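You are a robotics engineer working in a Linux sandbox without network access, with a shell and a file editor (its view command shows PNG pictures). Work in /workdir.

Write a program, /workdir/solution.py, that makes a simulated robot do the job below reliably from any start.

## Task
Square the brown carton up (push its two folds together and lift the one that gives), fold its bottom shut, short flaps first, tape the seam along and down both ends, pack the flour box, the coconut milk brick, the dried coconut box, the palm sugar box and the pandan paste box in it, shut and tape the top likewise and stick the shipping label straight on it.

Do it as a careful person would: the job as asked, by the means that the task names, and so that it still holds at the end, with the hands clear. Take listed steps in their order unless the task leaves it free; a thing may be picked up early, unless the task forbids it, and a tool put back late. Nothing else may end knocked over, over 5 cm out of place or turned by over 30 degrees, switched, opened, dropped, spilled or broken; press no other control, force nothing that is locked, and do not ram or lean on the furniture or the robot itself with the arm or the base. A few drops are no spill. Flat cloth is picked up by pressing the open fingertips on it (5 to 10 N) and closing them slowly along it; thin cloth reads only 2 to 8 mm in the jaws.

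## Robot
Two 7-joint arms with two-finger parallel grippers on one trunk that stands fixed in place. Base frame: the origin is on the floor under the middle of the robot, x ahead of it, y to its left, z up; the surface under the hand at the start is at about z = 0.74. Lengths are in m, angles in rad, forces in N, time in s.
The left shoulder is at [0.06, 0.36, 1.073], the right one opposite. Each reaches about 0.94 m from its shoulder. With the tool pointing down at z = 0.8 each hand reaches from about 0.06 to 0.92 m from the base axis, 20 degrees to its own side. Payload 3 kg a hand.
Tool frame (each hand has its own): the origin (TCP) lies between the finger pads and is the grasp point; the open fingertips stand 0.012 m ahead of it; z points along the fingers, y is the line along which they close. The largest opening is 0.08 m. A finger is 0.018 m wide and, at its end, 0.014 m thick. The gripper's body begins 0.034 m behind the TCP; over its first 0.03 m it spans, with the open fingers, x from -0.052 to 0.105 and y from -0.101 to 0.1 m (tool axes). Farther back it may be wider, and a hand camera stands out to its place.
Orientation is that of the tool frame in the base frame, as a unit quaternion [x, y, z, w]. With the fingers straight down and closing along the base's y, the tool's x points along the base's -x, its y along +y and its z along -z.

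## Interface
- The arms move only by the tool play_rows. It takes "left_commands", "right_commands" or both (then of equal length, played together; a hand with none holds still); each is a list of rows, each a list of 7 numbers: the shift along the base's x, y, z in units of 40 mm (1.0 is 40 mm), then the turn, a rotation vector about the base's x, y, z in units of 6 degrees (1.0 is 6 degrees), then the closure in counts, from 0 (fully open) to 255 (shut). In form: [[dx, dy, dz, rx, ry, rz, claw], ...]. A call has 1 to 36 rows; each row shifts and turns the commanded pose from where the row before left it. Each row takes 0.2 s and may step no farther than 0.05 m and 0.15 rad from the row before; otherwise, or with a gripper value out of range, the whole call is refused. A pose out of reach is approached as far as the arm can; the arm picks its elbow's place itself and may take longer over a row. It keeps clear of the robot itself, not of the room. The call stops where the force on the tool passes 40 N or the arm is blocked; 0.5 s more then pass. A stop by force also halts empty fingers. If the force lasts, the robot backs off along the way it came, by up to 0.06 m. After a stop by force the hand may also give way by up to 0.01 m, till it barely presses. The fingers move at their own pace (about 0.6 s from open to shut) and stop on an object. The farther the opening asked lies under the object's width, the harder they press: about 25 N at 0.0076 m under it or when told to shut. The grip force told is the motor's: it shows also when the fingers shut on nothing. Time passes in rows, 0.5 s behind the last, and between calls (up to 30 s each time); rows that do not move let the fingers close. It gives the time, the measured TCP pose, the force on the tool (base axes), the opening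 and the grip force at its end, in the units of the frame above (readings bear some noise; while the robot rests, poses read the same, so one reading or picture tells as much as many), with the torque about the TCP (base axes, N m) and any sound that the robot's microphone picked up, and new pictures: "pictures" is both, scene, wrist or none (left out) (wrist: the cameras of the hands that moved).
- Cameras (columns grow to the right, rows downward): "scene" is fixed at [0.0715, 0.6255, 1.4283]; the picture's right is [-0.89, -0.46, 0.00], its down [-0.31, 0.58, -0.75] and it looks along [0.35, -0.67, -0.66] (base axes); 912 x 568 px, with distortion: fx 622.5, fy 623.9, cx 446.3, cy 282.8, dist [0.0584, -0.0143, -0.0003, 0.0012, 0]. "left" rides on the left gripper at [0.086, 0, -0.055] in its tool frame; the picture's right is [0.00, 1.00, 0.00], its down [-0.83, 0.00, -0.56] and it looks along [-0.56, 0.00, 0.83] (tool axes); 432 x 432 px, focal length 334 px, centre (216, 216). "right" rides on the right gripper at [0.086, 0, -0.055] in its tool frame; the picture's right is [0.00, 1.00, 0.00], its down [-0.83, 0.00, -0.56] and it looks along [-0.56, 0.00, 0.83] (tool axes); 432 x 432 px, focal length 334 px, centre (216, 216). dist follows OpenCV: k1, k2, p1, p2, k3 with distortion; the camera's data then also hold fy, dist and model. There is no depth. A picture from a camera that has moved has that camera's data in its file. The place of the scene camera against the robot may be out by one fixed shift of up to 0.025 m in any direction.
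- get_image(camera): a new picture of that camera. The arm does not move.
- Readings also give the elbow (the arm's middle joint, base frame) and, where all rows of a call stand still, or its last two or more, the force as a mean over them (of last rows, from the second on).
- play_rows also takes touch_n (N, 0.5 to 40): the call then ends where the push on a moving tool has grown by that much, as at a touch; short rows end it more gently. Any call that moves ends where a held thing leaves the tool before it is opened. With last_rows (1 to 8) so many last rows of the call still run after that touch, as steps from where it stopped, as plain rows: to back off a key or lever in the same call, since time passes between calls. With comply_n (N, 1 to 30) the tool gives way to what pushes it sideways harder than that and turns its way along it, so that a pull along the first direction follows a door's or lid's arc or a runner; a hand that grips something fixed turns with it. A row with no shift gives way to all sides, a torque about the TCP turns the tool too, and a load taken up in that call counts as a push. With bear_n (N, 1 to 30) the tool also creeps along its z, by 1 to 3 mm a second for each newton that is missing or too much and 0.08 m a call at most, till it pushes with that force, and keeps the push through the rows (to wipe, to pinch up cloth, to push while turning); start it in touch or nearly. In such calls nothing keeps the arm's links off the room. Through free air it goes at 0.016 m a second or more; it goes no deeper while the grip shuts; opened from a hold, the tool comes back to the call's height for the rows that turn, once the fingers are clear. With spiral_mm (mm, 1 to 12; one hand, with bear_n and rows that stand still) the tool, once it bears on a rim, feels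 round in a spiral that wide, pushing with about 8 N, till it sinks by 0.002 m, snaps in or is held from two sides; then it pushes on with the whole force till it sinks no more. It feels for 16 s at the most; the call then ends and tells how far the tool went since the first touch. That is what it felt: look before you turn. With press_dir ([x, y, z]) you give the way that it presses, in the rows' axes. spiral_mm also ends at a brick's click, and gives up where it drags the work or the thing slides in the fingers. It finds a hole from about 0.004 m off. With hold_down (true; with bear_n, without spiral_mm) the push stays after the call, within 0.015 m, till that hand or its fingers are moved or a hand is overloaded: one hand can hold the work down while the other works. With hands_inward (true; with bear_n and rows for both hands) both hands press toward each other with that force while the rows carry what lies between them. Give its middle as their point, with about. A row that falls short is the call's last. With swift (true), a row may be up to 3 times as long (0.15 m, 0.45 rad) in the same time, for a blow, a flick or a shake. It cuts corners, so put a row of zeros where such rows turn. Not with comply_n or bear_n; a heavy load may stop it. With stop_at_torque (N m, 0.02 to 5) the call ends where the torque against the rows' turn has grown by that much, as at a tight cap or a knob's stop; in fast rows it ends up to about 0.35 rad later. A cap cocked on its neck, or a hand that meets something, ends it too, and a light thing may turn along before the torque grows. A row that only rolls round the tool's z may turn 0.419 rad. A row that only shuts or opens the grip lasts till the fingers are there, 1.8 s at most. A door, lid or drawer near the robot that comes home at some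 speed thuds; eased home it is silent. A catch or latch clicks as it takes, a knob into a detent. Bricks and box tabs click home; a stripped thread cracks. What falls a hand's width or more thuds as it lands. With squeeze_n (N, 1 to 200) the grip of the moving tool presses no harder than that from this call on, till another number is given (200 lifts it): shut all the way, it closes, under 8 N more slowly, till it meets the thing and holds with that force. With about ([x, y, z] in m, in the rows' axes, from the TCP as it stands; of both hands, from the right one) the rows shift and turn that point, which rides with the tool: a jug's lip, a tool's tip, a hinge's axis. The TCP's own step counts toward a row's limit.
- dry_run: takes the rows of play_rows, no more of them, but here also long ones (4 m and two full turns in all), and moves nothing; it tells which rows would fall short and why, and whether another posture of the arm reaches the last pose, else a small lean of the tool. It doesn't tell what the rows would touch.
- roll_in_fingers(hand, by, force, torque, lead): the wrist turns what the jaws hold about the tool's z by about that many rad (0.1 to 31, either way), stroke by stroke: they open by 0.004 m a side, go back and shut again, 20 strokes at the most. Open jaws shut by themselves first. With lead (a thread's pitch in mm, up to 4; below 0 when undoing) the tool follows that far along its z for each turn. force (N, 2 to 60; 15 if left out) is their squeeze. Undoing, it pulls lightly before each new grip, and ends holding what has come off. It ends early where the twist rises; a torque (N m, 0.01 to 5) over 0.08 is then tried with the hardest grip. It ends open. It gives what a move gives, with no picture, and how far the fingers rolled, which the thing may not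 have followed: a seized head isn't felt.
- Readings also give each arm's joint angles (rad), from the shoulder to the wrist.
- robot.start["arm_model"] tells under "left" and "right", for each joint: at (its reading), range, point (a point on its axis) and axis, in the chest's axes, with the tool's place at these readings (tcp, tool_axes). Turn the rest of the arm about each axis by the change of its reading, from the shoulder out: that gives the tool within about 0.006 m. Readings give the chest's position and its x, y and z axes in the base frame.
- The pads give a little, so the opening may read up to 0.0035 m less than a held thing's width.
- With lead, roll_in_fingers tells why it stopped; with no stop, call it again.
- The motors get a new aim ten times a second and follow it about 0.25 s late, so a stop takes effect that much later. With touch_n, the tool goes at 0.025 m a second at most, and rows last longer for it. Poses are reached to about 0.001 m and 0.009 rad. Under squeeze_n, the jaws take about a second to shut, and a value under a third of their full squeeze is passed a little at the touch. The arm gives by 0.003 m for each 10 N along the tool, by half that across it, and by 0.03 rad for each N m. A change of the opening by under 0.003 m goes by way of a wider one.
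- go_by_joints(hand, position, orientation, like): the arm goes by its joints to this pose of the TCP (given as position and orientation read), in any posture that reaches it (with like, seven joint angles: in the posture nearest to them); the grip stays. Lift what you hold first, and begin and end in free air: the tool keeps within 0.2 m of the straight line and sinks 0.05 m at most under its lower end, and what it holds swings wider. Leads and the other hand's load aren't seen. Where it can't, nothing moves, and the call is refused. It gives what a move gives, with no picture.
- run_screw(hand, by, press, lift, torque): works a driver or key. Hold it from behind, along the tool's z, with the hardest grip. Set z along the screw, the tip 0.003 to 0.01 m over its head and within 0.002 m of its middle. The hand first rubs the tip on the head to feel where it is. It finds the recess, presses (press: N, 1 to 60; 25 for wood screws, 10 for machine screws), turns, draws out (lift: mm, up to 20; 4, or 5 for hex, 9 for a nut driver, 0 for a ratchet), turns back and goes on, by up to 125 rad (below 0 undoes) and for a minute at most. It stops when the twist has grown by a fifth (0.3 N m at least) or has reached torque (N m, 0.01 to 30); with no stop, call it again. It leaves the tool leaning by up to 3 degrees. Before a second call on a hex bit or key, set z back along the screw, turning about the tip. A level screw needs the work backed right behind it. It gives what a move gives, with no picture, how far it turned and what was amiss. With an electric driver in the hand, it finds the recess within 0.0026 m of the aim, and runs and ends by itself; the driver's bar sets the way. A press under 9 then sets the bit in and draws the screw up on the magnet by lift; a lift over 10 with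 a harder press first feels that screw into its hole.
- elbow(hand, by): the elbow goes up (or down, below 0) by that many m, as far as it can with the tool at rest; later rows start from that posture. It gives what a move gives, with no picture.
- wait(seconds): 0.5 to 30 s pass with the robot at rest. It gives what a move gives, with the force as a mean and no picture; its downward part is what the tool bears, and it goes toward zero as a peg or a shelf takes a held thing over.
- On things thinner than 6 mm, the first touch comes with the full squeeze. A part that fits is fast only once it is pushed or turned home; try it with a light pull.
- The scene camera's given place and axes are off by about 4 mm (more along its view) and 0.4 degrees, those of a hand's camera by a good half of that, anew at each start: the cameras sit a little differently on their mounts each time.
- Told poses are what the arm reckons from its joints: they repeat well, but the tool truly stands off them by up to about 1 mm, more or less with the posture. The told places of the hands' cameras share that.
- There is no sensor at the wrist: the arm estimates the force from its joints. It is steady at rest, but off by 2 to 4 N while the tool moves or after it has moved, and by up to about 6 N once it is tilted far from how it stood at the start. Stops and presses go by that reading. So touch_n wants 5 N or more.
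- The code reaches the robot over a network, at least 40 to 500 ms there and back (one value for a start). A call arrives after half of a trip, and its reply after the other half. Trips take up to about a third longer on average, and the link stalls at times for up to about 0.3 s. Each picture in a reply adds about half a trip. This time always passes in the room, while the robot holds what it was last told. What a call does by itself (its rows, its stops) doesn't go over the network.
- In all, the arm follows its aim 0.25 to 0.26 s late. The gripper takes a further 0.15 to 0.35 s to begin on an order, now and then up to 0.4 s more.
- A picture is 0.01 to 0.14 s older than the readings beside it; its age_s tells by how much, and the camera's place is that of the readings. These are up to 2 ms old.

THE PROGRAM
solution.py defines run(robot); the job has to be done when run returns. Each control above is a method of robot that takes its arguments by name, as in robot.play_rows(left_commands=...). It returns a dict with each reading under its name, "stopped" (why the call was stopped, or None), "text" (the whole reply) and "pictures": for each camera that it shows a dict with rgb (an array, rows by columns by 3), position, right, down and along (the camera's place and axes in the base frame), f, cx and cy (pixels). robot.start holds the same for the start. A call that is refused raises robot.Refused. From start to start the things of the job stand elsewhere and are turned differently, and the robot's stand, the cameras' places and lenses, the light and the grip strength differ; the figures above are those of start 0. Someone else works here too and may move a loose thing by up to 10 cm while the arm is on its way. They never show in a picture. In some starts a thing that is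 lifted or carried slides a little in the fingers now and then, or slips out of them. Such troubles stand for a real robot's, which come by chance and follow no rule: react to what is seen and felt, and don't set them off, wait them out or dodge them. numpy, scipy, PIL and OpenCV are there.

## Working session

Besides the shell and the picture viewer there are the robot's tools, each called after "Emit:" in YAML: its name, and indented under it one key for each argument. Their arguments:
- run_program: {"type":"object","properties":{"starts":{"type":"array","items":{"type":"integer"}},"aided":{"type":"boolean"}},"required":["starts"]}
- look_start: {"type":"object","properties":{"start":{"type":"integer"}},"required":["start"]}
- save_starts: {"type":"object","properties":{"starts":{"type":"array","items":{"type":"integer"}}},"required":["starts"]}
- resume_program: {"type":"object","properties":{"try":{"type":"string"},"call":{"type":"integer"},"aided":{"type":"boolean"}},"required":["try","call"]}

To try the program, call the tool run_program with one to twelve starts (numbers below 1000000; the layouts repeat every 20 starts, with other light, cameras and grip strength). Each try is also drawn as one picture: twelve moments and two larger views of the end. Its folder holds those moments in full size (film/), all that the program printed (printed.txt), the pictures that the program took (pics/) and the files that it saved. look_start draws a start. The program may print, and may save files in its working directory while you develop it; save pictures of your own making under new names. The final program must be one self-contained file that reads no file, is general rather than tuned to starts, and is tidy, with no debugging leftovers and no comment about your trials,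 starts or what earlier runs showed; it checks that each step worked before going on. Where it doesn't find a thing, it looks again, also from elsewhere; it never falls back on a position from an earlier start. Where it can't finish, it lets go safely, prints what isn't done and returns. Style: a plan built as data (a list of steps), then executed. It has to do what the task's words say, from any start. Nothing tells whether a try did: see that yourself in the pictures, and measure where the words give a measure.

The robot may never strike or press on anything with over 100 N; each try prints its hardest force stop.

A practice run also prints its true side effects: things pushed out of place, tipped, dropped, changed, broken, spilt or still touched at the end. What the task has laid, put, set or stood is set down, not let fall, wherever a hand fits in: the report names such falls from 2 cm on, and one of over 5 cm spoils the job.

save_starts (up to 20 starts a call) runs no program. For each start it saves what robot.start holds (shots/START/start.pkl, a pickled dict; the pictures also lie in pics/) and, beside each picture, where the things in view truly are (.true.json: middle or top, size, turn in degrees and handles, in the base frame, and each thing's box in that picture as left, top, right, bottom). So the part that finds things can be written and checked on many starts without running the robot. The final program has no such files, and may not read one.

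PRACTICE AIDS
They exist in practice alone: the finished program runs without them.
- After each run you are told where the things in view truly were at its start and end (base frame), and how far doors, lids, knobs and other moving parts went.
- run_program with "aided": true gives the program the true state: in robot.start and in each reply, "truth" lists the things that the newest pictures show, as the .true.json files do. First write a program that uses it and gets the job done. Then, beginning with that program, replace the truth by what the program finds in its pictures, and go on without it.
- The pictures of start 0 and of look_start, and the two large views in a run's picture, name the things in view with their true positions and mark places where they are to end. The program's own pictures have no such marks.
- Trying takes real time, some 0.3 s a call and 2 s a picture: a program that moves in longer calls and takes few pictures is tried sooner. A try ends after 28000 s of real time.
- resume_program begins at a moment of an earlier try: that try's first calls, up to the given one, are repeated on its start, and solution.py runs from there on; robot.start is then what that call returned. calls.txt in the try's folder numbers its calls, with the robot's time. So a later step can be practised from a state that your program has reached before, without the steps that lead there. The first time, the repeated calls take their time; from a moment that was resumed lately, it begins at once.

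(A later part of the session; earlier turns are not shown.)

```bash
cd /workdir; cat src/vision.py; cat mock.py | head -80; cat mk20 tb
```

```text
def blur(image, sigma):
    return cv2.GaussianBlur(image, (0, 0), sigma)


def ramp(x, zero, one):
    return np.clip((x - zero) / (one - zero), 0, 1)


class View:
    """A hand camera's picture as maps of edge direction and of colour, taken relative to the table's brown."""

    def __init__(self, picture, offsets, fingers_open=True):
        """offsets: what the open fingers have shown so far of how this camera sits on its mount."""
        self.f, self.centre = picture['f'], A([picture['cx'], picture['cy']]) - 0.5
        rgb = np.asarray(picture['rgb'], np.float32) + 4
        self.clear = np.ones(rgb.shape[:2], np.float32)
        self.clear[295:, :112] = self.clear[295:, 320:] = 0          # the open fingers
        log = np.log(blur(rgb, 1.0))
        light, red, yellow = log.mean(2), log[..., 0] - log[..., 1], log[..., 1] - log[..., 2]
        cos = sin = energy = 0
        for channel in (light, blur(1.5 * red, 0.8), blur(1.5 * yellow, 0.8)):
            dx, dy = (cv2.Sobel(channel, -1, *order, scale=0.125) for order in ((1, 0), (0, 1)))
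            cos, sin, energy = cos + dx * dx - dy * dy, sin + 2 * dx * dy, energy + dx * dx + dy * dy
        self.edges = np.dstack([cos, sin]) * (0.5 / (blur(energy, 3) + 0.012 ** 2))[..., None]
        self.edges -= blur(self.edges, 5)
        self.eye, self.axes = CAM_AT, CAM_AXES.T
        if fingers_open and len(offsets) < 7:
            offsets.append(self.axes @ self.finger_offset())
        self.axes = A([picture[k] for k in ('right', 'down', 'along')], float)
        self.eye = A(picture['position']) - np.median(offsets, axis=0) @ self.axes
        self.edges *= self.clear[..., None]
        brown = (red > 0.1) & (red < 0.6) & (yellow > 0.15) & (yellow < 0.6) & (light > 3.4)
        if brown.sum() < 500:
            brown[:] = True
        grain, tint = light - blur(light, 2.5), red + yellow - blur(red + yellow, 2.5)
        printed = ramp(blur(np.abs(grain), 3), 0.02, 0.05)
        blue_print = ramp(blur(grain * tint, 4) / (blur(grain * grain, 4) + 0.001), 0.03, 0.15)
        light, red, yellow = (blur(m - np.median(m[brown]), 1.0) for m in (light, red, yellow))
        grey = ramp(red, -0.12, -0.2) * ramp(yellow, -0.16, -0.26)
        wood = ramp(np.hypot(red, yellow), 0.2, 0.1)
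        scarlet = ramp(red, 0.08, 0.25) * ramp(yellow, 0.15, 0.02)
        self.colours = {
            'flour box': ramp(yellow, 0.2, 0.4) * ramp(red, 0.1, 0.02),
            'coconut milk brick': ramp(np.hypot(red - 0.03, yellow + 0.03), 0.25, 0.15) * printed * ramp(blur(light, 3), -0.3, 0),
            'dried coconut box': grey * ramp(blur(light, 2), -0.5, -0.2) * (0.4 * printed + 0.6 * blue_print),
            'palm sugar box': ramp(blur(scarlet, 2), 0.1, 0.5) * printed,
            'pandan paste box': ramp(blur(ramp(red, -0.35, -0.5) * ramp(yellow, -0.25, -0.12), 2), 0.1, 0.5) * printed,
            'label': grey * ramp(light, -0.1, 0.25), 'feeder': grey * ramp(light, -0.1, -0.4),
            'warmth': red + yellow, 'light': light, 'red': scarlet * (1 - printed), 'orange': ramp(red, 0.05, 0.15) * ramp(yellow, 0.1, 0.25), 'brown': 1 - grey, 'wood': wood}

    def finger_offset(self):
        """How far the open finger pads seem displaced, which shows how the camera sits on its mount."""
        pads, offset = Shape(0.001), np.zeros(3)
        for y in (-0.0502, 0.0502):
            corners = [[0.0082, y * 0.84, 0.0108], [0.0082, y, 0.0108], [0.0082, y, -0.0033], [-0.0111, y, -0.0033], [-0.0111, y * 0.84, -0.0033]]
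            for p, q in zip(corners, corners[1:]):
                pads.line(p, q)
        for step, n in ((0.001, 8), (0.0003, 4), (0.0001, 3)):
            shifts = offset + np.stack(np.meshgrid(*[np.arange(-n, n + 1) * step] * 3), -1).reshape(-1, 3)
            offset = shifts[likeness([self], pads, np.zeros(4), shifts, [0], step / 0.0005).argmax()]
        return offset

    def project(self, points):
        local = (points - self.eye) @ self.axes.T
        return self.centre + self.f * local[..., :2] / np.maximum(local[..., 2:], 0.01)

    def read(self, image, origins, points):
        """The image's values where the points fall, one row for each origin; zero outside the picture."""
        x, y, depth = (np.add.outer(o, p) for o, p in zip(np.float32(self.axes @ (origins - self.eye).T), np.float32(self.axes @ points.T)))
        scale = float(self.f) / np.maximum(depth, 0.01)
        return cv2.remap(image, x * scale + float(self.centre[0]), y * scale + float(self.centre[1]), cv2.INTER_LINEAR)


class Shape:
    """What a thing looks like in its own frame: edges, panels that may hide them, and patches of colour."""

    def __init__(self, spacing):
        self.spacing, self.points, self.directions, self.panels, self.patches = spacing, np.zeros((0, 3)), np.zeros((0, 3)), [], []

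    def line(self, p, q):
        p, q = A(p, float), A(q, float)
        n = max(1, round(np.linalg.norm(q - p) / self.spacing))
        self.points = np.vstack([self.points, p + np.outer((np.arange(n) + 0.5) / n, q - p)])
        self.directions = np.vstack([self.directions, np.tile(unit(q - p), (n, 1))])

    def outline(self, corners):
        for p, q in zip(corners, [*corners[1:], corners[0]]):
            self.line(p, q)

    def panel(self, corner, e1, e2, sides='0123'):
        self.panels.append((corner, np.linalg.inv(np.column_stack([e1, e2, unit(np.cross(e1, e2))]))))
        corners = [corner, corner + e1, corner + e1 + e2, corner + e2]
        for k in map(int, sides):
            self.line(corners[k], corners[(k + 1) % 4])

    def block(self, centre, size):
        x, y, z = np.diag(size)
        low = A(centre) - A(size) / 2
        self.panel(low + z, x, y)
        for corner, along in ((low, x), (low + x, y), (low + x + y, -x), (low + y, -y)):
            self.panel(corner, along, z, '01')

    def patch(self, colour, points, weight):
        self.patches.append((colour, A(points, float), weight))

    def in_sight(self, eye):
        rays = self.points - eye
        seen, lengths = np.ones(len(rays), bool), np.linalg.norm(rays, axis=1)
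        for corner, back in self.panels:
            start, step = back @ (eye - corner), rays @ back.T
            k = -start[2] / np.where(np.abs(step[:, 2]) < 1e-9, 1e-9, step[:, 2])
            hit = start[:2] + k[:, None] * step[:, :2]
            seen &= ~((k > 0) & ((1 - k) * lengths > 0.005) & (np.abs(hit - 0.5) < 0.5).all(1))
        return seen


def ring(centre, radius, n=16):
    return [A(centre) + radius * heading(360 * k / n) for k in range(n)]


def rectangle(centre, length, width):
    return [A(centre) + A([x * length, y * width, 0]) / 2 for x, y in ((-1, -1), (1, -1), (1, 1), (-1, 1))]


def spread(centre, length, width, rim=False):
    """Points over a level rectangle, or along its rim."""
    xs, ys = (np.linspace(-1, 1, max(2, round(side / 0.012) + 1)) for side in (length, width))
    return [A(centre) + A([x * length, y * width, 0]) / 2 for x in xs for y in ys if not rim or max(abs(x), abs(y)) == 1]


def likeness(views, shape, place, shifts, yaws, soften):
    """How well the shape matches the views at place (x, y, z, yaw), for each further yaw and shift."""
    scores = np.zeros((len(yaws), len(shifts)))
    for view in views:
        edges = blur(view.edges, soften) * soften if soften > 1 else view.edges
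        colours = [blur(view.colours[colour] * view.clear, soften) for colour, _, _ in shape.patches]
        judged = np.inf
        for row, yaw in zip(scores, yaws):
            if abs(yaw - judged) > 5:
                judged, seen = yaw, shape.in_sight((view.eye - place[:3]) @ turn(UP, place[3] + yaw))
            R, at = turn(UP, place[3] + yaw), place[:3] + shifts
            points = shape.points[seen] @ R.T
            run = view.project(points + place[:3] + shape.directions[seen] @ R.T * 0.001) - view.project(points + place[:3])
            twice = 2 * np.arctan2(run[:, 1], run[:, 0])
            weights = -np.column_stack([np.cos(twice), np.sin(twice)]) / len(points)
            row += np.einsum('ij,j', view.read(edges, at, points).reshape(len(shifts), -1), np.float32(weights.ravel()))
            for image, (_, spots, weight) in zip(colours, shape.patches):
                row += weight * view.read(image, at, spots @ R.T).mean(1)
    return scores / len(views)


def fit(views, shape, place, reach, swing, step=0.005, starts=3):
    """The best place within reach (m) and swing (degrees) of the given one, and its score."""
    arm = np.linalg.norm(shape.points[:, :2], axis=1).max()

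    def search(place, reach, swing, step):
        offsets = np.arange(-round(reach / step), round(reach / step) + 1) * step
        shifts = A([(x, y, 0) for x in offsets for y in offsets])
        yaws = np.linspace(-swing, swing, 2 * round(math.radians(swing) * arm / step / 1.5) + 1)
        scores = likeness(views, shape, place, shifts, yaws, max(step / 0.002, 0.5))
        return place + np.column_stack([shifts, yaws[scores.argmax(0)]]), scores.max(0)

    (rough, merit), results = search(A(place, float), reach, swing, step), []
    for _ in range(starts):
        place = rough[merit.argmax()]
        merit[np.linalg.norm(rough[:, :2] - place[:2], axis=1) < 1.5 * step] = -1
        for fine in (step / 2.5, step / 6, 0.0004):
            places, scores = search(place, 3 * fine, min(swing, math.degrees(4.5 * fine / arm)), fine)
            place = places[scores.argmax()]
        results.append((place, scores.max()))
    return max(results, key=lambda r: r[1])


def table_edge(views, xs, ys, side):
    """Where among xs the brown of the table ends, toward the robot (side -1) or away from it (+1)."""
    shape = Shape(0.01)
    shape.line([0, ys[0], 0], [0, ys[1], 0])
    for x, weight in ((-0.012, 1), (0.012, -1)):
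        shape.patch('brown', [[x * side, y, 0] for y in np.arange(*ys, 0.01)], weight)
    xs = np.arange(*xs, 0.002)
    return xs[likeness(views, shape, A([0, 0, TABLE, 0]), xs[:, None] * [1, 0, 0], [0], 1).argmax()]


def box_shape(name, size):
    length, width, height = size
    shape = Shape(0.004)
    shape.block(UP * height / 2, size)
    shape.patch(name, spread(UP * height, length - 0.008, width - 0.008), 0.6)
    shape.patch(name, spread(UP * height / 2, length + 0.03, width + 0.03, rim=True), -0.4)
    return shape


def label_shape():
    """x runs from the label's free end into its feeder."""
    shape, top = Shape(0.004), UP * FEEDER[2]
    shape.outline(rectangle(top, *LABEL))
    shape.patch('label', spread(top, LABEL[0] - 0.01, LABEL[1] - 0.01), 0.4)
    shape.patch('feeder', [top + A([x, y, 0]) for x in (-0.01, 0.015, 0.04, 0.068) for y in (-0.048, 0.048)] + [top + A([0.068, 0, 0])], 0.6)
    return shape


def stuck_label_shape():
    shape = Shape(0.004)
    shape.outline(rectangle(np.zeros(3), *LABEL))
    shape.patch('label', spread(np.zeros(3), LABEL[0] - 0.01, LABEL[1] - 0.01), 0.6)
    return shape


def pusher_shape():
    shape = Shape(0.004)
    shape.panel(A([-0.034, -0.029, 0.046]), A([0.068, 0, 0]), A([0, 0.058, 0]))
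    shape.block(UP * 0.02, (0.058, 0.048, 0.04))
    shape.outline(ring(UP * 0.078, 0.0135, 14))
    shape.patch('brown', spread(UP * 0.046, 0.06, 0.05), 0.3)
    return shape


def gun_shape():
    shape, handle, roll = Shape(0.005), A([0.0025, 0, GUN_LEVEL + 0.008]), ROLL + UP * 0.056
    shape.outline(rectangle(handle, 0.125, 0.022))
    shape.outline(ring(roll, ROLL_RADIUS, 60))
    shape.outline(ring(roll, 0.037, 44))
    shape.outline(ring(ROLLER + UP * 0.056, ROLLER_RADIUS, 14))
    shape.patch('red', spread(handle, 0.11, 0.008) + ring(roll, 0.025), 0.6)
    shape.patch('orange', ring(roll, 0.046), 0.4)
    return shape


def roller_shape():
    """The tape on the gun's roller, seen from above; y runs along the roller."""
    shape = Shape(0.003)
    for y in (-TAPE / 2, TAPE / 2):
        shape.line([-0.012, y, 0.004], [0.012, y, 0.008])
    shape.patch('orange', spread(UP * 0.008, 0.016, TAPE - 0.008), 0.6)
    shape.patch('orange', [[x, y, 0.008] for x in (-0.008, 0, 0.008) for y in (-0.033, -0.029, 0.029, 0.033)], -0.4)
    return shape


def carton_shape(roll=90, shear=90, flaps=((0, 0), (0, 0))):
    """x runs along its length. roll: 90 top up, -90 bottom up, 0 on its side with the top toward +y.
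    flaps: how far the (short, long) flaps of the bottom and of the top are folded."""
    shape, R = Shape(0.006), turn([1, 0, 0], roll)
    base, side, high = A([LENGTH, 0, 0]), WIDTH * A([cd(shear), 0, sd(shear)]), A([0, 1., 0])
    stand = STAND[roll] if shear == 90 else BOARD
    origin = -base / 2 - side / 2 * (shear == 90)
    for corner, run, long in ((origin, base, 1), (origin + base, side, 0), (origin + base + side, -base, 1), (origin + side, -side, 0)):
        along = unit(run)
        inward, rim = np.cross(along, high), (SHORT_RIM, RIM)[long]
        corner = corner - inward * BOARD / 2
        panels = [(corner - high * RIM, run, high * 2 * RIM, '13')]
        for end, angles in zip((-1, 1), flaps):
            if long or angles[1] < 80:
                out = high * end * cd(angles[long]) + inward * sd(angles[long])
                sides = '123' if angles[long] < 20 else '0123' if angles[long] < 90 else '013'
                panels.append((corner + high * end * rim + along * 0.002, run - along * 0.004, out * FLAP, sides))
        for p, e1, e2, sides in panels:
            shape.panel(R @ p + UP * stand, R @ e1, R @ e2, sides)
    for end, angles in zip((-1, 1), flaps):
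        for z in (-TAPE / 2, TAPE / 2) if angles[1] == 90 else ():
            edge = [R @ [x * (LENGTH / 2 + BOARD), end * (RIM + BOARD - down), z] + UP * stand for x, down in ((-1, 0.04), (-1, 0), (1, 0), (1, 0.04))]
            for p, q in zip(edge, edge[1:]):
                shape.line(p, q)
    return shape
"""kinematic stand-in for the robot: python3 - < mock.py with LAY=n"""
import traceback,os,pickle,sys,numpy as np
sys.path.insert(0,'/workdir'); import bk
from bk import M,ikb,fkb,Rot,A
os.makedirs(f'/tmp/mock{LAY}',exist_ok=True); os.chdir(f'/tmp/mock{LAY}')
G={}; exec(open('/workdir/solution.py').read(),G)
Lay=pickle.load(open('/workdir/layouts.pk','rb'))[LAY]
FR=[.25,.30,.35,.30,.40,.40,.30,.35,.40,.35,.25,.35,.30,.35,.35,.30,.30,.25,.40,.30][LAY]
if 'wooden pusher' in Lay: FR=round((Lay['wooden pusher']['centre'][0]-.203)*20)/20
def tr(n,d):
    t=Lay.get(n); return A([*t['centre'][:2],.74,t['yaw']]) if t else A(d)
P={n:tr(n,[FR+.25,.2,.74,0]) for n in G['BOXES']}; P['label']=tr('shipping label',0)+[0,0,0,90]
P['carton']=tr('brown carton',[FR+.15,P['flour box'][1]-.19,.74,-90]); t=Lay.get('red tape gun')
P['gun']=A([*t['handles'][0][:2],.74,t['yaw']]) if t else A([FR+.15,P['carton'][1]-.42,.74,10])
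P['wooden pusher']=0
W=[None]; CUR=[None]; _b=G['begin']
def begin(b,n,t): W[0]=b; CUR[0]=t.replace('pack the ',''); _b(b,n,t)
G['begin']=begin
BX=lambda w:[([0,0,-.0735],[.02,.102,.0365]),([0,0,-.0735],[.032,.06,.0365]),([-.041,0,-.069],[.011,.018,.019]),([.095,0,-.07],[.015,.013,.015]),([0,0,-.19],[.045,.045,.09]),([0,w/2+.01,-.012],[.009,.01,.024]),([0,-w/2-.01,-.012],[.009,.01,.024])]
class R:
    class Refused(Exception): pass
    def __init__(s):
        s.q={h:M[h]['at'][None].copy() for h in ('left','right')}; s.pose={h:[a[0] for a in fkb(h,s.q[h])[:2]] for h in s.q}; s.w={h:.08 for h in s.q}; s.t=0; s.worst={}; s.start=s.reply()
    def reply(s,stopped=None):
        r=dict(clock=s.t,stopped=stopped,text='heard: rip rip rip snap',pictures={h:{} for h in s.q})
        for h in s.q: r.update({h+'_position':s.pose[h][0],h+'_orientation':Rot.from_matrix(s.pose[h][1]).as_quat(),h+'_ft_force':[0,12 if h=='left' else -12,0],h+'_gripper_width':s.w[h],h+'_finger_force':0,h+'_joint angles':s.q[h][0]})
        return r
    def play_rows(s,touch_n=None,**k):
        hs=[h for h in s.q if k.get(h+'_commands')]; N=len(k[hs[0]+'_commands'])
        f=[x for x in traceback.extract_stack() if x.name not in ('path','go','by','both','travel','look','call','grip','play_rows','find')][-1]; at=f.name[:9]+':'+str(f.lineno)
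        def rec(h,kind,v,p):
            key=(G['STEP'][0],h[0],at,kind[0])
            if v<s.worst.get(key,(9,))[0]: s.worst[key]=(v,kind,p.round(2))
        for i in range(N):
            for h in hs:
                r=k[h+'_commands'][i]
                assert np.linalg.norm(r[:3])*.04<=.05 and np.radians(np.linalg.norm(r[3:6])*6)<=.15,r
                p,Rm=s.pose[h]; p=p+A(r[:3])*.04; Rm=Rot.from_rotvec(np.radians(A(r[3:6])*6)).as_matrix()@Rm; s.pose[h]=[p,Rm]; s.w[h]=.08*(1-r[6]/255)
                if np.linalg.norm(r[:3])>.3 or np.linalg.norm(r[3:6])>.4 or i%3==0 or i==N-1:
                    s.q[h],e,mg=ikb(h,p[None],Rm[None],s.q[h],it=6); lo,hi=M[h]['range'].T; j=np.minimum(s.q[h][0]-lo,hi-s.q[h][0]).argmin()+1
                    rec(h,f'j{j}',-e[0]*10 if e[0]>.004 else mg[0],p)
                    Pj=fkb(h,s.q[h])[2][0]; balls=[(p-Rm[:,2]*d,.058) for d in (.12,.16,.2,.25)]+[(Pj[4],.07),(Pj[3],.09),(p+Rm@[.095,0,-.07],.02),(p+Rm@[0,.08,-.07],.04),(p+Rm@[0,-.08,-.07],.04)]
                    rec(h,'shelf',min(np.linalg.norm(np.maximum([FR+.44-q[0],1.23-q[2],q[1]-.12],0))-r_ for q,r_ in balls)-.01,p)
                    b=W[0]
                    if b and len(b.places)>8:
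                        skip=['carton']+[n for n in b.places if n in (b.held,)]+(['gun'] if 'gun' in at else [])+([CUR[0]] if G['STEP'][0] in range(12,17) else [])+(['label'] if 'label' in at or 'take_lab' in at else [])
                        rec(h,'things',b.room(G['hand_hull'](s.pose[h],s.w[h]),b.blocks(skip))-.001,p)
            if np.linalg.norm(s.pose['left'][0]-s.pose['right'][0])<.33:
                for h,o in (('left','right'),('right','left')):
                    q=(G['hand_hull'](s.pose[h],s.w[h])-s.pose[o][0])@s.pose[o][1]
                    rec('both','hands',min((lambda d:np.linalg.norm(np.maximum(d,0),axis=1)+np.minimum(d.max(1),0))(np.abs(q-c)-e).min() for c,e in BX(s.w[o]))-.006,s.pose[h][0])
        for h in hs:
            p,Rm=s.pose[h]
            if np.linalg.norm(fkb(h,s.q[h])[0][0]-p)>.03 or G['angle_between'](fkb(h,s.q[h])[1][0],Rm)>8: s.q[h]=bk.best(h,[(p,Rm)],24)[0][1]
        s.t+=.7+.2*N
        return s.reply('touch as was asked' if touch_n==7 else None)
    def go_by_joints(s,hand,position,orientation,like):
        Rm=Rot.from_quat(orientation).as_matrix(); s.pose[hand]=[A(position),Rm]; s.q[hand]=ikb(hand,A(position)[None],Rm[None],A(like,float)[None],it=30)[0]; s.t+=5; return s.reply()
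    def dry_run(s,**k): return s.reply()
    def elbow(s,**k): return s.reply()
    def wait(s,seconds): s.t+=seconds; return s.reply()
    def get_image(s,camera): return s.reply()
class V:
    def __init__(s,*a): s.eye=np.zeros(3)
seen=set()
def vouch(b,name,place,score,tol):
    if name not in seen: seen.add(name); return P[name]
    return place
def shear(b,angles,r=0):
    c,u=b.base(); t=c+u*.07+G['UP']*.07; b.look(right=G['view_pose'](t+np.cross(u,G['UP'])*.2+G['UP']*.27,t,-u)); b.shear=52 if 2 in angles else 90
G.update(View=V,fit=lambda v,sh,pl,*a,**k:(A(pl,float),1.),table_edge=lambda v,xs,ys,side:FR+.425*(side>0),vouch=vouch,snap=lambda *a:0,require=lambda *a:0); G['Folder'].measure_shear=shear; G['Taper'].taped=lambda b:(b.measure_carton(),1)[1]
r=R(); G['run'](r)
pickle.dump(({k:v for k,v in r.worst.items() if v[0]<0},FR,r.t,[l.strip().replace('spot ','').replace('variant ','').replace(' room ','/').replace(' ',',') for l in open('log.txt') if 'spot' in l or 'variant' in l]),open(f'/tmp/mockres{LAY}.pk','wb'))
#!/bin/bash
cd /workdir; rm -f /tmp/mockres*; echo ${@:-$(seq 0 19)} | tr ' ' '\n' | OMP_NUM_THREADS=1 xargs -P2 -I{} sh -c '(echo "LAY={}"; cat mock.py) | python3 - 2>&1 | tail -4'
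python3 mksum.py
#!/usr/bin/env python3
import sys,re,glob
L=open('/workdir/solution.py').read().split('\n')
for d in sorted(glob.glob(f'/workdir/runs/{sys.argv[1]}*'),key=lambda d:int(d.split('start')[1])):
    if len(sys.argv)>2 and d.split('start')[1] not in sys.argv[2:]: continue
    G=open(d+'/log.txt').read().split('\n'); st=''; print('==',d.split('_')[1])
    for i,l in enumerate(G):
        m=re.match(r'(\d+) ',l)
        if m: st=m.group(1)
        if l.startswith('TROUBLE'):
            fs=[f for f in re.findall(r"'(\w+:\d+)'",l) if f.split(':')[0] not in ('path','go','by','both','require','travel','look','pack','tape')][-2:]
            why=l.split('] ',1)[1]; why=re.sub(r'the force on the tool passed its limit at| \(the readings.*|stopped in |the ','',why)[:60]
            if G[i-1].startswith('SHORT'): why=re.sub(r'.*\(row (\d+): ','r\\1 ',G[i-1])[:75].replace('the ','')
            print(' ',st,','.join(fs),why,re.sub(r'\s*\[trouble\]','',G[i+1]))
```

```bash
cd /workdir; ls runs | sed 's/_start.*//' | uniq -c | tail -8; for r in 066 067 068; do ./tb $r; done 2>&1 | cut -c1-200 | head -120
```

```text
      1 063
      1 064
      4 065
      1 066
      4 067
     10 068
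      8 069
      1 070
== start4
== start0
  7 roll:1093 r6 arm would meet other arm; short by 0.005 m and 0.017 rad)']  #113 |L 491 320 1080 F -2 0 -1 w0 |R 240 153 1035 F 0 -1 -3 w22 
  7 wall:1110,roll:1093 row 12 (right hand):  43 N  #167 |L 514 -109 940 F -2 -0 -2 w0 |R 236 146 1004 F 0 -2 7 w27
== start4
  7 roll:1093 r6 arm would meet other arm; short by 0.005 m and 0.017 rad)']  #125 |L 564 323 1078 F 1 -2 1 w0 |R 304 151 1035 F -3 -3 -5 w22 rip
  7 roll:1093 r9 arm would meet other arm; short by 0.005 m and 0.017 rad)']  #174 |L 564 323 1080 F 0 -1 1 w0 |R 309 151 1038 F -1 -3 -4 w22
== start7
== start13
  17 take_box:1235 row 2 (left hand):  46 N  #318 |L 542 251 811 F 1 0 0 w52 |R 421 -421 1079 F -1 -2 0 w80
  17 take_box:1242 row 4 (left hand): held thing left tool; commanded pose is n  #346 |L 538 247 801 F 0 -2 -0 w21 |R 420 -420 1080 F -1 -1 -0 w80
== start0
  19 fold_long_flaps:1041 r7 arm would meet other arm; short by 0.018 m and 0.0 rad)']  #329 |L 397 -101 953 F -0 0 -0 w80 |R 496 -145 863 F -3 1 11 w0
== start1
  2 set_square:933 carton does not stay square  #32 |L 409 63 1040 F 2 -0 1 w46 |R 323 -206 1029 F 1 -2 1 w80
  7 put_gun_back:1122 r4 arm can't take that pose from this posture; short by 0.006 m and 0.0  #156 |L 490 302 1081 F 1 1 1 w0 |R 399 -420 843 F 1 -1 -1 w50 j4:0.07
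  21 put_gun_back:1118 r1 arm would meet robot's body; short by 0.005 m and 0.0 rad)"]  #422 |L 484 296 1081 F 0 1 1 w0 |R 402 -420 854 F -0 2 -3 w22 j4:0.01
  21 put_gun_back:1117 r3 arm would meet robot's body; short by 0.006 m and 0.0 rad)"]  #430 |L 400 330 1080 F 1 -0 1 w8 |R 403 -418 859 F 1 -1 -5 w22 j4:0.05
  21 put_gun_back:1117 r3 arm would meet robot's body; short by 0.006 m and 0.0 rad)"]  #438 |L 400 330 1080 F -0 -0 1 w16 |R 404 -419 861 F -2 -0 -3 w22 j4:0.05
== start2
  4 fold_short_flaps:1015 row 2 (right hand):  44 N  #51 |L 499 1 952 F 1 4 8 w30 |R 480 -199 950 F -2 -5 8 w30
  7 run_tape:1209 r10 arm would meet other arm; short by 0.006 m and 0.0 rad)']  #142 |L 548 -123 942 F 1 -1 20 w0 |R 313 63 1142 F -1 -2 -5 w22
  13 take_box:1328 row 4 (left hand): held thing left tool; commanded pose is n  #233 |L 405 231 804 F -0 -0 0 w32 |R 421 -420 1080 F -2 2 -0 w80
  14 take_box:1323 something is in way of dried coconut box  #253 |L 400 330 1080 F -0 1 2 w80 |R 673 18 797 F -2 1 -1 w68
  16 take_box:1328 row 4 (left hand): held thing left tool; commanded pose is n  #321 |L 525 169 801 F 0 1 1 w20 |R 420 -422 1080 F -1 -0 -0 w80
== start3
  12 stow:1348 row 7 (left hand): held thing left tool; commanded pose is n  #183 |L 313 240 998 F -0 -1 -0 w37 j4:0.09 |R 421 -422 1080 F -0 0 2 w80
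  13 take_box:1323 something is in way of coconut milk brick  #205 |L 622 135 824 F 1 -1 2 w68 |R 420 -419 1080 F 1 -0 -0 w80
  15  palm sugar box is not in carton  #275 |L 399 332 1079 F -0 -0 0 w80 |R 404 -160 1085 F 2 0 -1 w80
  19 fold_long_flaps:1041 r7 arm would meet other arm; short by 0.014 m and 0.0 rad)']  #336 |L 400 -100 958 F -0 -0 -0 w80 |R 496 -146 863 F -5 1 11 w0
== start5
  7  tape has not stuck all along  #136 |L 392 -15 1141 F 0 -1 1 w80 |R 568 -226 1142 F -2 -1 0 w80
  14 take_box:1323 something is in way of dried coconut box  #306 |L 400 330 1078 F 0 0 2 w80 |R 722 44 796 F -1 -1 1 w68 j7:0.10
  14 take_box:1318 r4 joint 1 at its end (1 is at shoulder); short by 0.008 m and 0.07 rad  #325 |L 400 330 1080 F 1 -1 1 w80 |R 663 -11 909 F -1 -0 1 w68 j1:0.00
  15 take_box:1322 row 2 (right hand): arm was blocked (forearm on something ou  #363 |L 399 330 1080 F 1 -1 1 w80 |R 737 -172 802 F -1 0 0 w66
== start8
  1 push_folds_together:891 row 13 (right hand):  46 N  #16 |L 585 50 754 F 0 1 -2 w46 |R 585 -357 872 F 0 0 -2 w46
  1 push_folds_together:891 row 12 (right hand):  44 N  #36 |L 587 68 754 F 0 -0 -2 w46 |R 585 -341 867 F -2 1 -0 w46
  1 push_folds_together:891 row 13 (right hand):  46 N  #56 |L 588 86 754 F -0 -1 -0 w46 |R 585 -322 869 F -3 1 -0 w46
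== start9
  12 stow:1348 row 11 (left hand): held thing left tool; commanded pose is   #195 |L 495 145 1014 F 3 0 0 w44 |R 419 -422 1077 F -1 -0 0 w80 thud
  13 take_box:1326 fingers have missed coconut milk brick  #217 |L 384 149 774 F 1 -1 1 w0 |R 419 -420 1079 F -1 0 0 w80
  14 stow:1348 row 3 (right hand): held thing left tool; commanded pose is   #242 |L 399 330 1081 F 0 -1 2 w80 |R 652 30 864 F -1 -0 1 w42
  15 stow:1352 row 25 (right hand): held thing left tool; commanded pose is  #271 |L 400 330 1080 F 0 -0 0 w80 |R 493 -143 890 F -1 -1 -0 w46
  21 run_tape:1183 tape does not catch  #385 |L 428 -67 857 F -2 4 17 w79 |R 670 -345 954 F 7 -7 -6 w23 j7:0.15
== start10
  10 move_carton:971 row 23 (left hand):  40 N  #156 |L 450 51 901 F 2 2 -1 w30 |R 450 -254 900 F 1 -2 3 w30
  10 move_carton:971 row 23 (left hand):  40 N  #168 |L 450 48 899 F 1 1 -1 w30 |R 449 -255 902 F 0 -1 3 w30
  10 move_carton:971 row 23 (left hand):  40 N  #180 |L 452 53 903 F 3 1 0 w30 |R 449 -252 901 F 1 0 3 w30
== start15
  15 take_box:1322 row 9 (right hand): arm was blocked (forearm on something ou  #269 |L 400 330 1078 F -1 -1 1 w80 |R 668 -137 793 F 1 2 -2 w65
  20 swing_for_gun:1091,move_carton:985 row 3 (left hand):  44 N  #342 |L 393 4 856 F -2 -1 1 w27 |R 569 -201 844 F 2 2 0 w30
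  20 swing_for_gun:1091,move_carton:971 row 17 (right hand):  40 N  #357 |L 386 27 827 F -1 1 0 w30 |R 476 -259 828 F 1 2 0 w30
  20 swing_for_gun:1091,move_carton:971 row 17 (right hand):  40 N  #369 |L 385 27 826 F -1 0 1 w30 |R 476 -261 827 F 3 2 2 w30
== start19
  7  tape has not stuck all along  #135 |L 352 -19 1141 F -0 1 -1 w80 |R 530 -220 1141 F -1 0 0 w80
  15 take_box:1326 fingers have missed palm sugar box  #342 |L 402 331 1079 F -2 -0 0 w80 |R 638 -222 768 F -0 1 0 w58
```

```bash
cd /workdir; grep -l "left the tool" runs/0[56]*/log.txt | head -30; grep -h -i -A1 "slip\|dropped\|fell" runs/06[678]*/printed.txt | head -20; ls runs/068_start15
```

```text
runs/052_start0/log.txt
runs/067_start13/log.txt
runs/068_start2/log.txt
runs/068_start3/log.txt
runs/068_start9/log.txt
calls.txt
film
film.png
log.txt
pics
printed.txt
s001_00l.pkl
s002_00r.pkl
s003_00l.pkl
s004_00r.pkl
s005_01l.pkl
s006_01r.pkl
s007_01r.pkl
s008_02r.pkl
s009_03l.pkl
s010_03r.pkl
s011_04l.pkl
s012_04r.pkl
s013_04l.pkl
s014_04r.pkl
s015_05l.pkl
s016_05r.pkl
s017_07l.pkl
s018_07r.pkl
s019_07r.pkl
s020_07l.pkl
s021_07r.pkl
s022_07l.pkl
s023_07r.pkl
s024_09l.pkl
s025_09r.pkl
s026_10l.pkl
s027_10r.pkl
s028_11l.pkl
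s029_11r.pkl
s030_11l.pkl
s031_11r.pkl
s032_12l.pkl
s033_12l.pkl
s034_12l.pkl
s035_13l.pkl
s036_13l.pkl
s037_13l.pkl
s038_14l.pkl
s039_14l.pkl
s040_14l.pkl
s041_15l.pkl
s042_15r.pkl
s043_15l.pkl
s044_15r.pkl
s045_15r.pkl
s046_15l.pkl
s047_15r.pkl
s048_15r.pkl
s049_16l.pkl
s050_16l.pkl
s051_16l.pkl
s052_17l.pkl
s053_17r.pkl
s054_18l.pkl
s055_18r.pkl
s056_18l.pkl
s057_18r.pkl
s058_19l.pkl
s059_19r.pkl
s060_20l.pkl
s061_20r.pkl
s062_20l.pkl
s063_20r.pkl
s064_20l.pkl
s065_20r.pkl
solution.py
state00.pk
state01.pk
state02.pk
state03.pk
state04.pk
state05.pk
state06.pk
state07.pk
state08.pk
state09.pk
state10.pk
state11.pk
state12.pk
state13.pk
state14.pk
state15.pk
state16.pk
state17.pk
state18.pk
state19.pk
state20.pk
```

```bash
cd /workdir; sed -n '/^12 /,/^17 /p' runs/068_start9/log.txt | cut -c1-170; echo; sed -n '/^12 /,/^17 /p' runs/068_start3/log.txt | cut -c1-170 | head -60
```

```text
12 pack the flour box #185 t=550 real=605
   flour box 1.03 @ 497 225 -72 err -0.2 0.1 -0.2 z 20 (s34)
   variant left 108 12 8 [0, 0] 7
  [gripped] #193 |L 496 227 776 F 1 0 2 w56 |R 418 -422 1077 F -1 -0 0 w80
STOPPED stopped in row 11 (left hand): the held thing left the tool; the commanded pose is now the measured one
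TROUBLE ['pack:1394', 'stow:1348', 'travel:675', 'path:167'] stopped in row 11 (left hand): the held thing left the tool; the commanded pose is now the measured one
  [trouble] #195 |L 495 145 1014 F 3 0 0 w44 |R 419 -422 1077 F -1 -0 0 w80 thud
   carton 0.25 @ 479 -142 -90 err 0.3 -1.0 -0.3 z 52 up 1.00 res 1 rW=90 (s36)
   flour box 0.53 @ 425 -170 90 err -72.6 -327.2 3.4 z 20 (s37)
13 pack the coconut milk brick #208 t=600 real=646
   eased right
   coconut m 1.10 @ 384 150 -74 err -0.7 -0.1 -0.0 z 18 (s38)
   variant left -74 0 8 [0, 0] 80
  [gripped] #217 |L 384 149 774 F 1 -1 1 w0 |R 419 -420 1079 F -1 0 0 w80
TROUBLE ['pack:1393', 'take_box:1326', 'require:581'] the fingers have missed the coconut milk brick
  [trouble] #217 |L 384 149 774 F 1 -1 1 w0 |R 419 -420 1079 F -1 0 0 w80
   carton 0.28 @ 479 -142 -90 err 0.6 -1.0 -0.3 z 52 up 1.00 res 1 rW=90 (s40)
   coconut m 0.55 @ 436 -135 1 err 60.3 -229.6 72.6 z 18 (s41)
14 pack the dried coconut box #230 t=646 real=683
   eased right
   dried coc 1.29 @ 650 29 -85 err -1.2 -1.4 -0.2 z 19 (s42)
   variant right 95 -6 8 [0, 0] 14
  [gripped] #240 |L 400 330 1080 F 1 -1 -0 w80 |R 651 29 775 F -1 0 -0 w56
STOPPED stopped in row 3 (right hand): the held thing left the tool; the commanded pose is now the measured one
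TROUBLE ['pack:1394', 'stow:1348', 'travel:675', 'path:167'] stopped in row 3 (right hand): the held thing left the tool; the commanded pose is now the measured one
  [trouble] #242 |L 399 330 1081 F 0 -1 2 w80 |R 652 30 864 F -1 -0 1 w42
   carton 0.27 @ 479 -142 -90 err 0.7 -1.0 -0.2 z 52 up 1.00 res 1 rW=90 (s44)
   dried coc 0.50 @ 451 -145 -0 err -197.2 -173.8 84.9 z 19 (s45)
15 pack the palm sugar box #255 t=700 real=723
   eased right
   palm suga 1.05 @ 682 -293 -71 err -0.1 -1.2 0.8 z 17 (s46)
   palm suga 1.11 @ 682 -293 -72 err -0.1 -1.2 0.0 z 17 (s47)
   variant right -72 -12 8 [0, 0] 2
  [gripped] #266 |L 400 330 1080 F 0 -1 1 w80 |R 683 -294 773 F 1 -0 0 w55
STOPPED stopped in row 25 (right hand): the held thing left the tool; the commanded pose is now the measured one
TROUBLE ['pack:1394', 'stow:1352', 'path:167'] stopped in row 25 (right hand): the held thing left the tool; the commanded pose is now the measured one
  [trouble] #271 |L 400 330 1080 F 0 -0 0 w80 |R 493 -143 890 F -1 -1 -0 w46
   carton 0.27 @ 484 -141 -90 err 0.5 -1.5 -0.5 z 52 up 1.00 res 1 rW=90 (s50)
   palm suga 1.09 @ 503 -133 -5 err -0.1 -2.6 0.2 z 22 (s51)
16 pack the pandan paste box #284 t=761 real=773
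   eased right
   carton 0.28 @ 484 -141 -90 err 0.5 -1.0 -0.3 z 52 up 1.00 res 1 rW=90 (s53)
   spot 460 -160 room 31
  [clamp -3.0] #291 |L 485 -3 821 F -1 10 4 w35 |R 486 -280 821 F 0 -10 -2 w29
  [turned] #293 |L 462 -23 847 F -1 9 2 w31 |R 461 -300 846 F 2 -10 -2 w29
  [down] #294 |L 462 -23 822 F -1 9 2 w31 |R 462 -300 822 F 1 -10 -2 w29
   carton 0.25 @ 461 -162 -91 err 0.9 -1.2 -0.4 z 52 up 1.00 res 1 rW=90 (s55)
   pandan pa 1.02 @ 609 130 -15 err 0.2 -0.7 -0.4 z 17 (s56)
   variant left -15 -12 8 [0, 0] 6
  [gripped] #307 |L 610 130 772 F -0 0 4 w33 |R 421 -420 1078 F 0 -0 -1 w80
  [in] #313 |L 481 -163 869 F 0 0 -0 w28 |R 421 -420 1078 F -0 -0 0 w80
  [set] #314 |L 481 -163 850 F 1 -0 1 w28 |R 421 -420 1078 F -1 -0 0 w80
   pandan pa 0.57 @ 468 -166 1 err -13.4 -0.9 -0.4 z 56 (s58)
17 set it within easy reach #318 t=838 real=836

12 pack the flour box #173 t=529 real=584
   flour box 1.03 @ 314 239 83 err -0.4 -0.4 -0.6 z 20 (s30)
   variant left 83 0 8 [0, 0] 38
  [gripped] #181 |L 313 241 778 F -1 0 2 w53 j4:0.08 |R 421 -421 1080 F 1 0 -0 w80
STOPPED stopped in row 7 (left hand): the held thing left the tool; the commanded pose is now the measured one
TROUBLE ['pack:1394', 'stow:1348', 'travel:675', 'path:167'] stopped in row 7 (left hand): the held thing left the tool; the commanded pose is now the measured one
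  [trouble] #183 |L 313 240 998 F -0 -1 -0 w37 j4:0.09 |R 421 -422 1080 F -0 0 2 w80
   carton 0.23 @ 439 -101 -90 err -0.8 -0.2 0.1 z 52 up 1.00 res 1 rW=90 (s32)
   flour box 0.51 @ 421 -101 0 err 104.3 -343.5 -82.6 z 20 (s33)
13 pack the coconut milk brick #196 t=574 real=619
   carton 0.23 @ 439 -101 -90 err -0.7 -0.3 0.1 z 52 up 1.00 res 1 rW=90 (s35)
   spot 430 -100 room 34
   coconut m 1.16 @ 622 135 11 err -0.1 -0.3 -0.6 z 18 (s36)
   variant left 11 -6 8 [0, 0.006] -6
STOPPED stopped in row 3 (left hand): the force on the tool changed by as much as was asked; the commanded pose now lies on the row's line, as far along as the tool got
TROUBLE ['pack:1393', 'take_box:1323', 'require:581'] something is in the way of the coconut milk brick
  [trouble] #205 |L 622 135 824 F 1 -1 2 w68 |R 420 -419 1080 F 1 -0 -0 w80
   carton 0.23 @ 439 -100 -90 err -0.7 0.4 0.1 z 52 up 1.00 res 1 rW=90 (s38)
   coconut m 0.53 @ 386 -110 -90 err -236.2 -245.4 78.4 z 18 (s39)
14 pack the dried coconut box #218 t=616 real=655
   carton 0.26 @ 439 -100 -90 err -0.7 0.4 0.1 z 52 up 1.00 res 1 rW=90 (s41)
   spot 400 -160 room 30
  [clamp -5.6] #225 |L 438 38 821 F -2 11 -0 w31 |R 440 -238 822 F 2 -12 -0 w31
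  [turned] #227 |L 400 -21 847 F -0 10 -2 w30 |R 401 -298 847 F 1 -10 1 w30
  [down] #228 |L 400 -22 822 F -1 10 -1 w30 |R 402 -298 822 F 1 -10 0 w30
   carton 0.25 @ 401 -159 -91 err -0.5 0.1 -0.4 z 52 up 1.00 res 1 rW=90 (s43)
   dried coc 1.30 @ 620 -4 88 err -0.5 1.1 0.0 z 19 (s44)
   variant right 88 6 14 [0, 0] 9
  [gripped] #241 |L 399 332 1079 F -0 1 -0 w80 |R 620 -4 775 F 1 1 1 w56
  [in] #247 |L 399 332 1079 F -0 0 -1 w80 |R 421 -160 793 F 1 0 -1 w56
  [set] #248 |L 399 332 1079 F -1 -1 -0 w80 |R 420 -160 783 F 2 -0 0 w56
   dried coc 1.06 @ 424 -158 -2 err 1.5 0.7 -0.5 z 23 (s46)
15 pack the palm sugar box #252 t=691 real=728
      tipped? (0.07, 0.034, 0.052) 0.57
      tipped? (0.052, 0.034, 0.07) 0.59
   palm suga 0.84 @ 613 -291 -73 err -0.2 1.0 -0.2 z 17 (s47)
   variant right -73 -6 14 [0, 0] 10
  [gripped] #259 |L 399 332 1079 F 0 1 -0 w80 |R 613 -292 771 F 1 1 0 w53
  [in] #265 |L 399 332 1079 F -1 -0 0 w80 |R 421 -183 866 F 1 1 -3 w53
  [set] #266 |L 399 332 1079 F -1 0 0 w80 |R 421 -183 848 F 0 -1 0 w53
  [pushed] #271 |L 399 332 1079 F -0 1 -0 w80 |R 421 -160 853 F 0 2 -1 w80
   palm suga 0.43 @ 407 -219 91 err -15.7 33.7 -88.6 z 24 (s49)
TROUBLE ['pack:1395', 'require:581'] the palm sugar box is not in the carton
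  [trouble] #275 |L 399 332 1079 F -0 -0 0 w80 |R 404 -160 1085 F 2 0 -1 w80
   carton 0.27 @ 401 -159 -90 err -0.9 0.1 -0.2 z 52 up 1.00 res 1 rW=90 (s51)
   palm suga 0.67 @ 424 -252 0 err 0.9 1.3 0.3 z 24 (s52)
16 pack the pandan paste box #288 t=769 real=790
   pandan pa 0.93 @ 458 262 42 err -0.2 0.1 0.0 z 17 (s53)
   variant left 42 12 1 [-0.014, 0.006] 9
  [gripped] #296 |L 447 253 779 F 1 -1 0 w31 |R 420 -420 1080 F 1 -0 -2 w80
  [in] #302 |L 420 -160 828 F -1 -0 -1 w30 |R 420 -420 1080 F 0 1 -2 w80
STOPPED stopped in row 5 (left hand): the force on the tool changed by as much as was asked; the commanded pose now lies on the row's line, as far along as the tool got
  [set] #303 |L 420 -160 823 F -2 -0 0 w30 |R 420 -420 1080 F 1 1 -2 w80
   pandan pa 0.80 @ 434 -156 0 err 0.7 -0.1 0.3 z 59 (s55)
17 set it within easy reach #307 t=811 real=825
```

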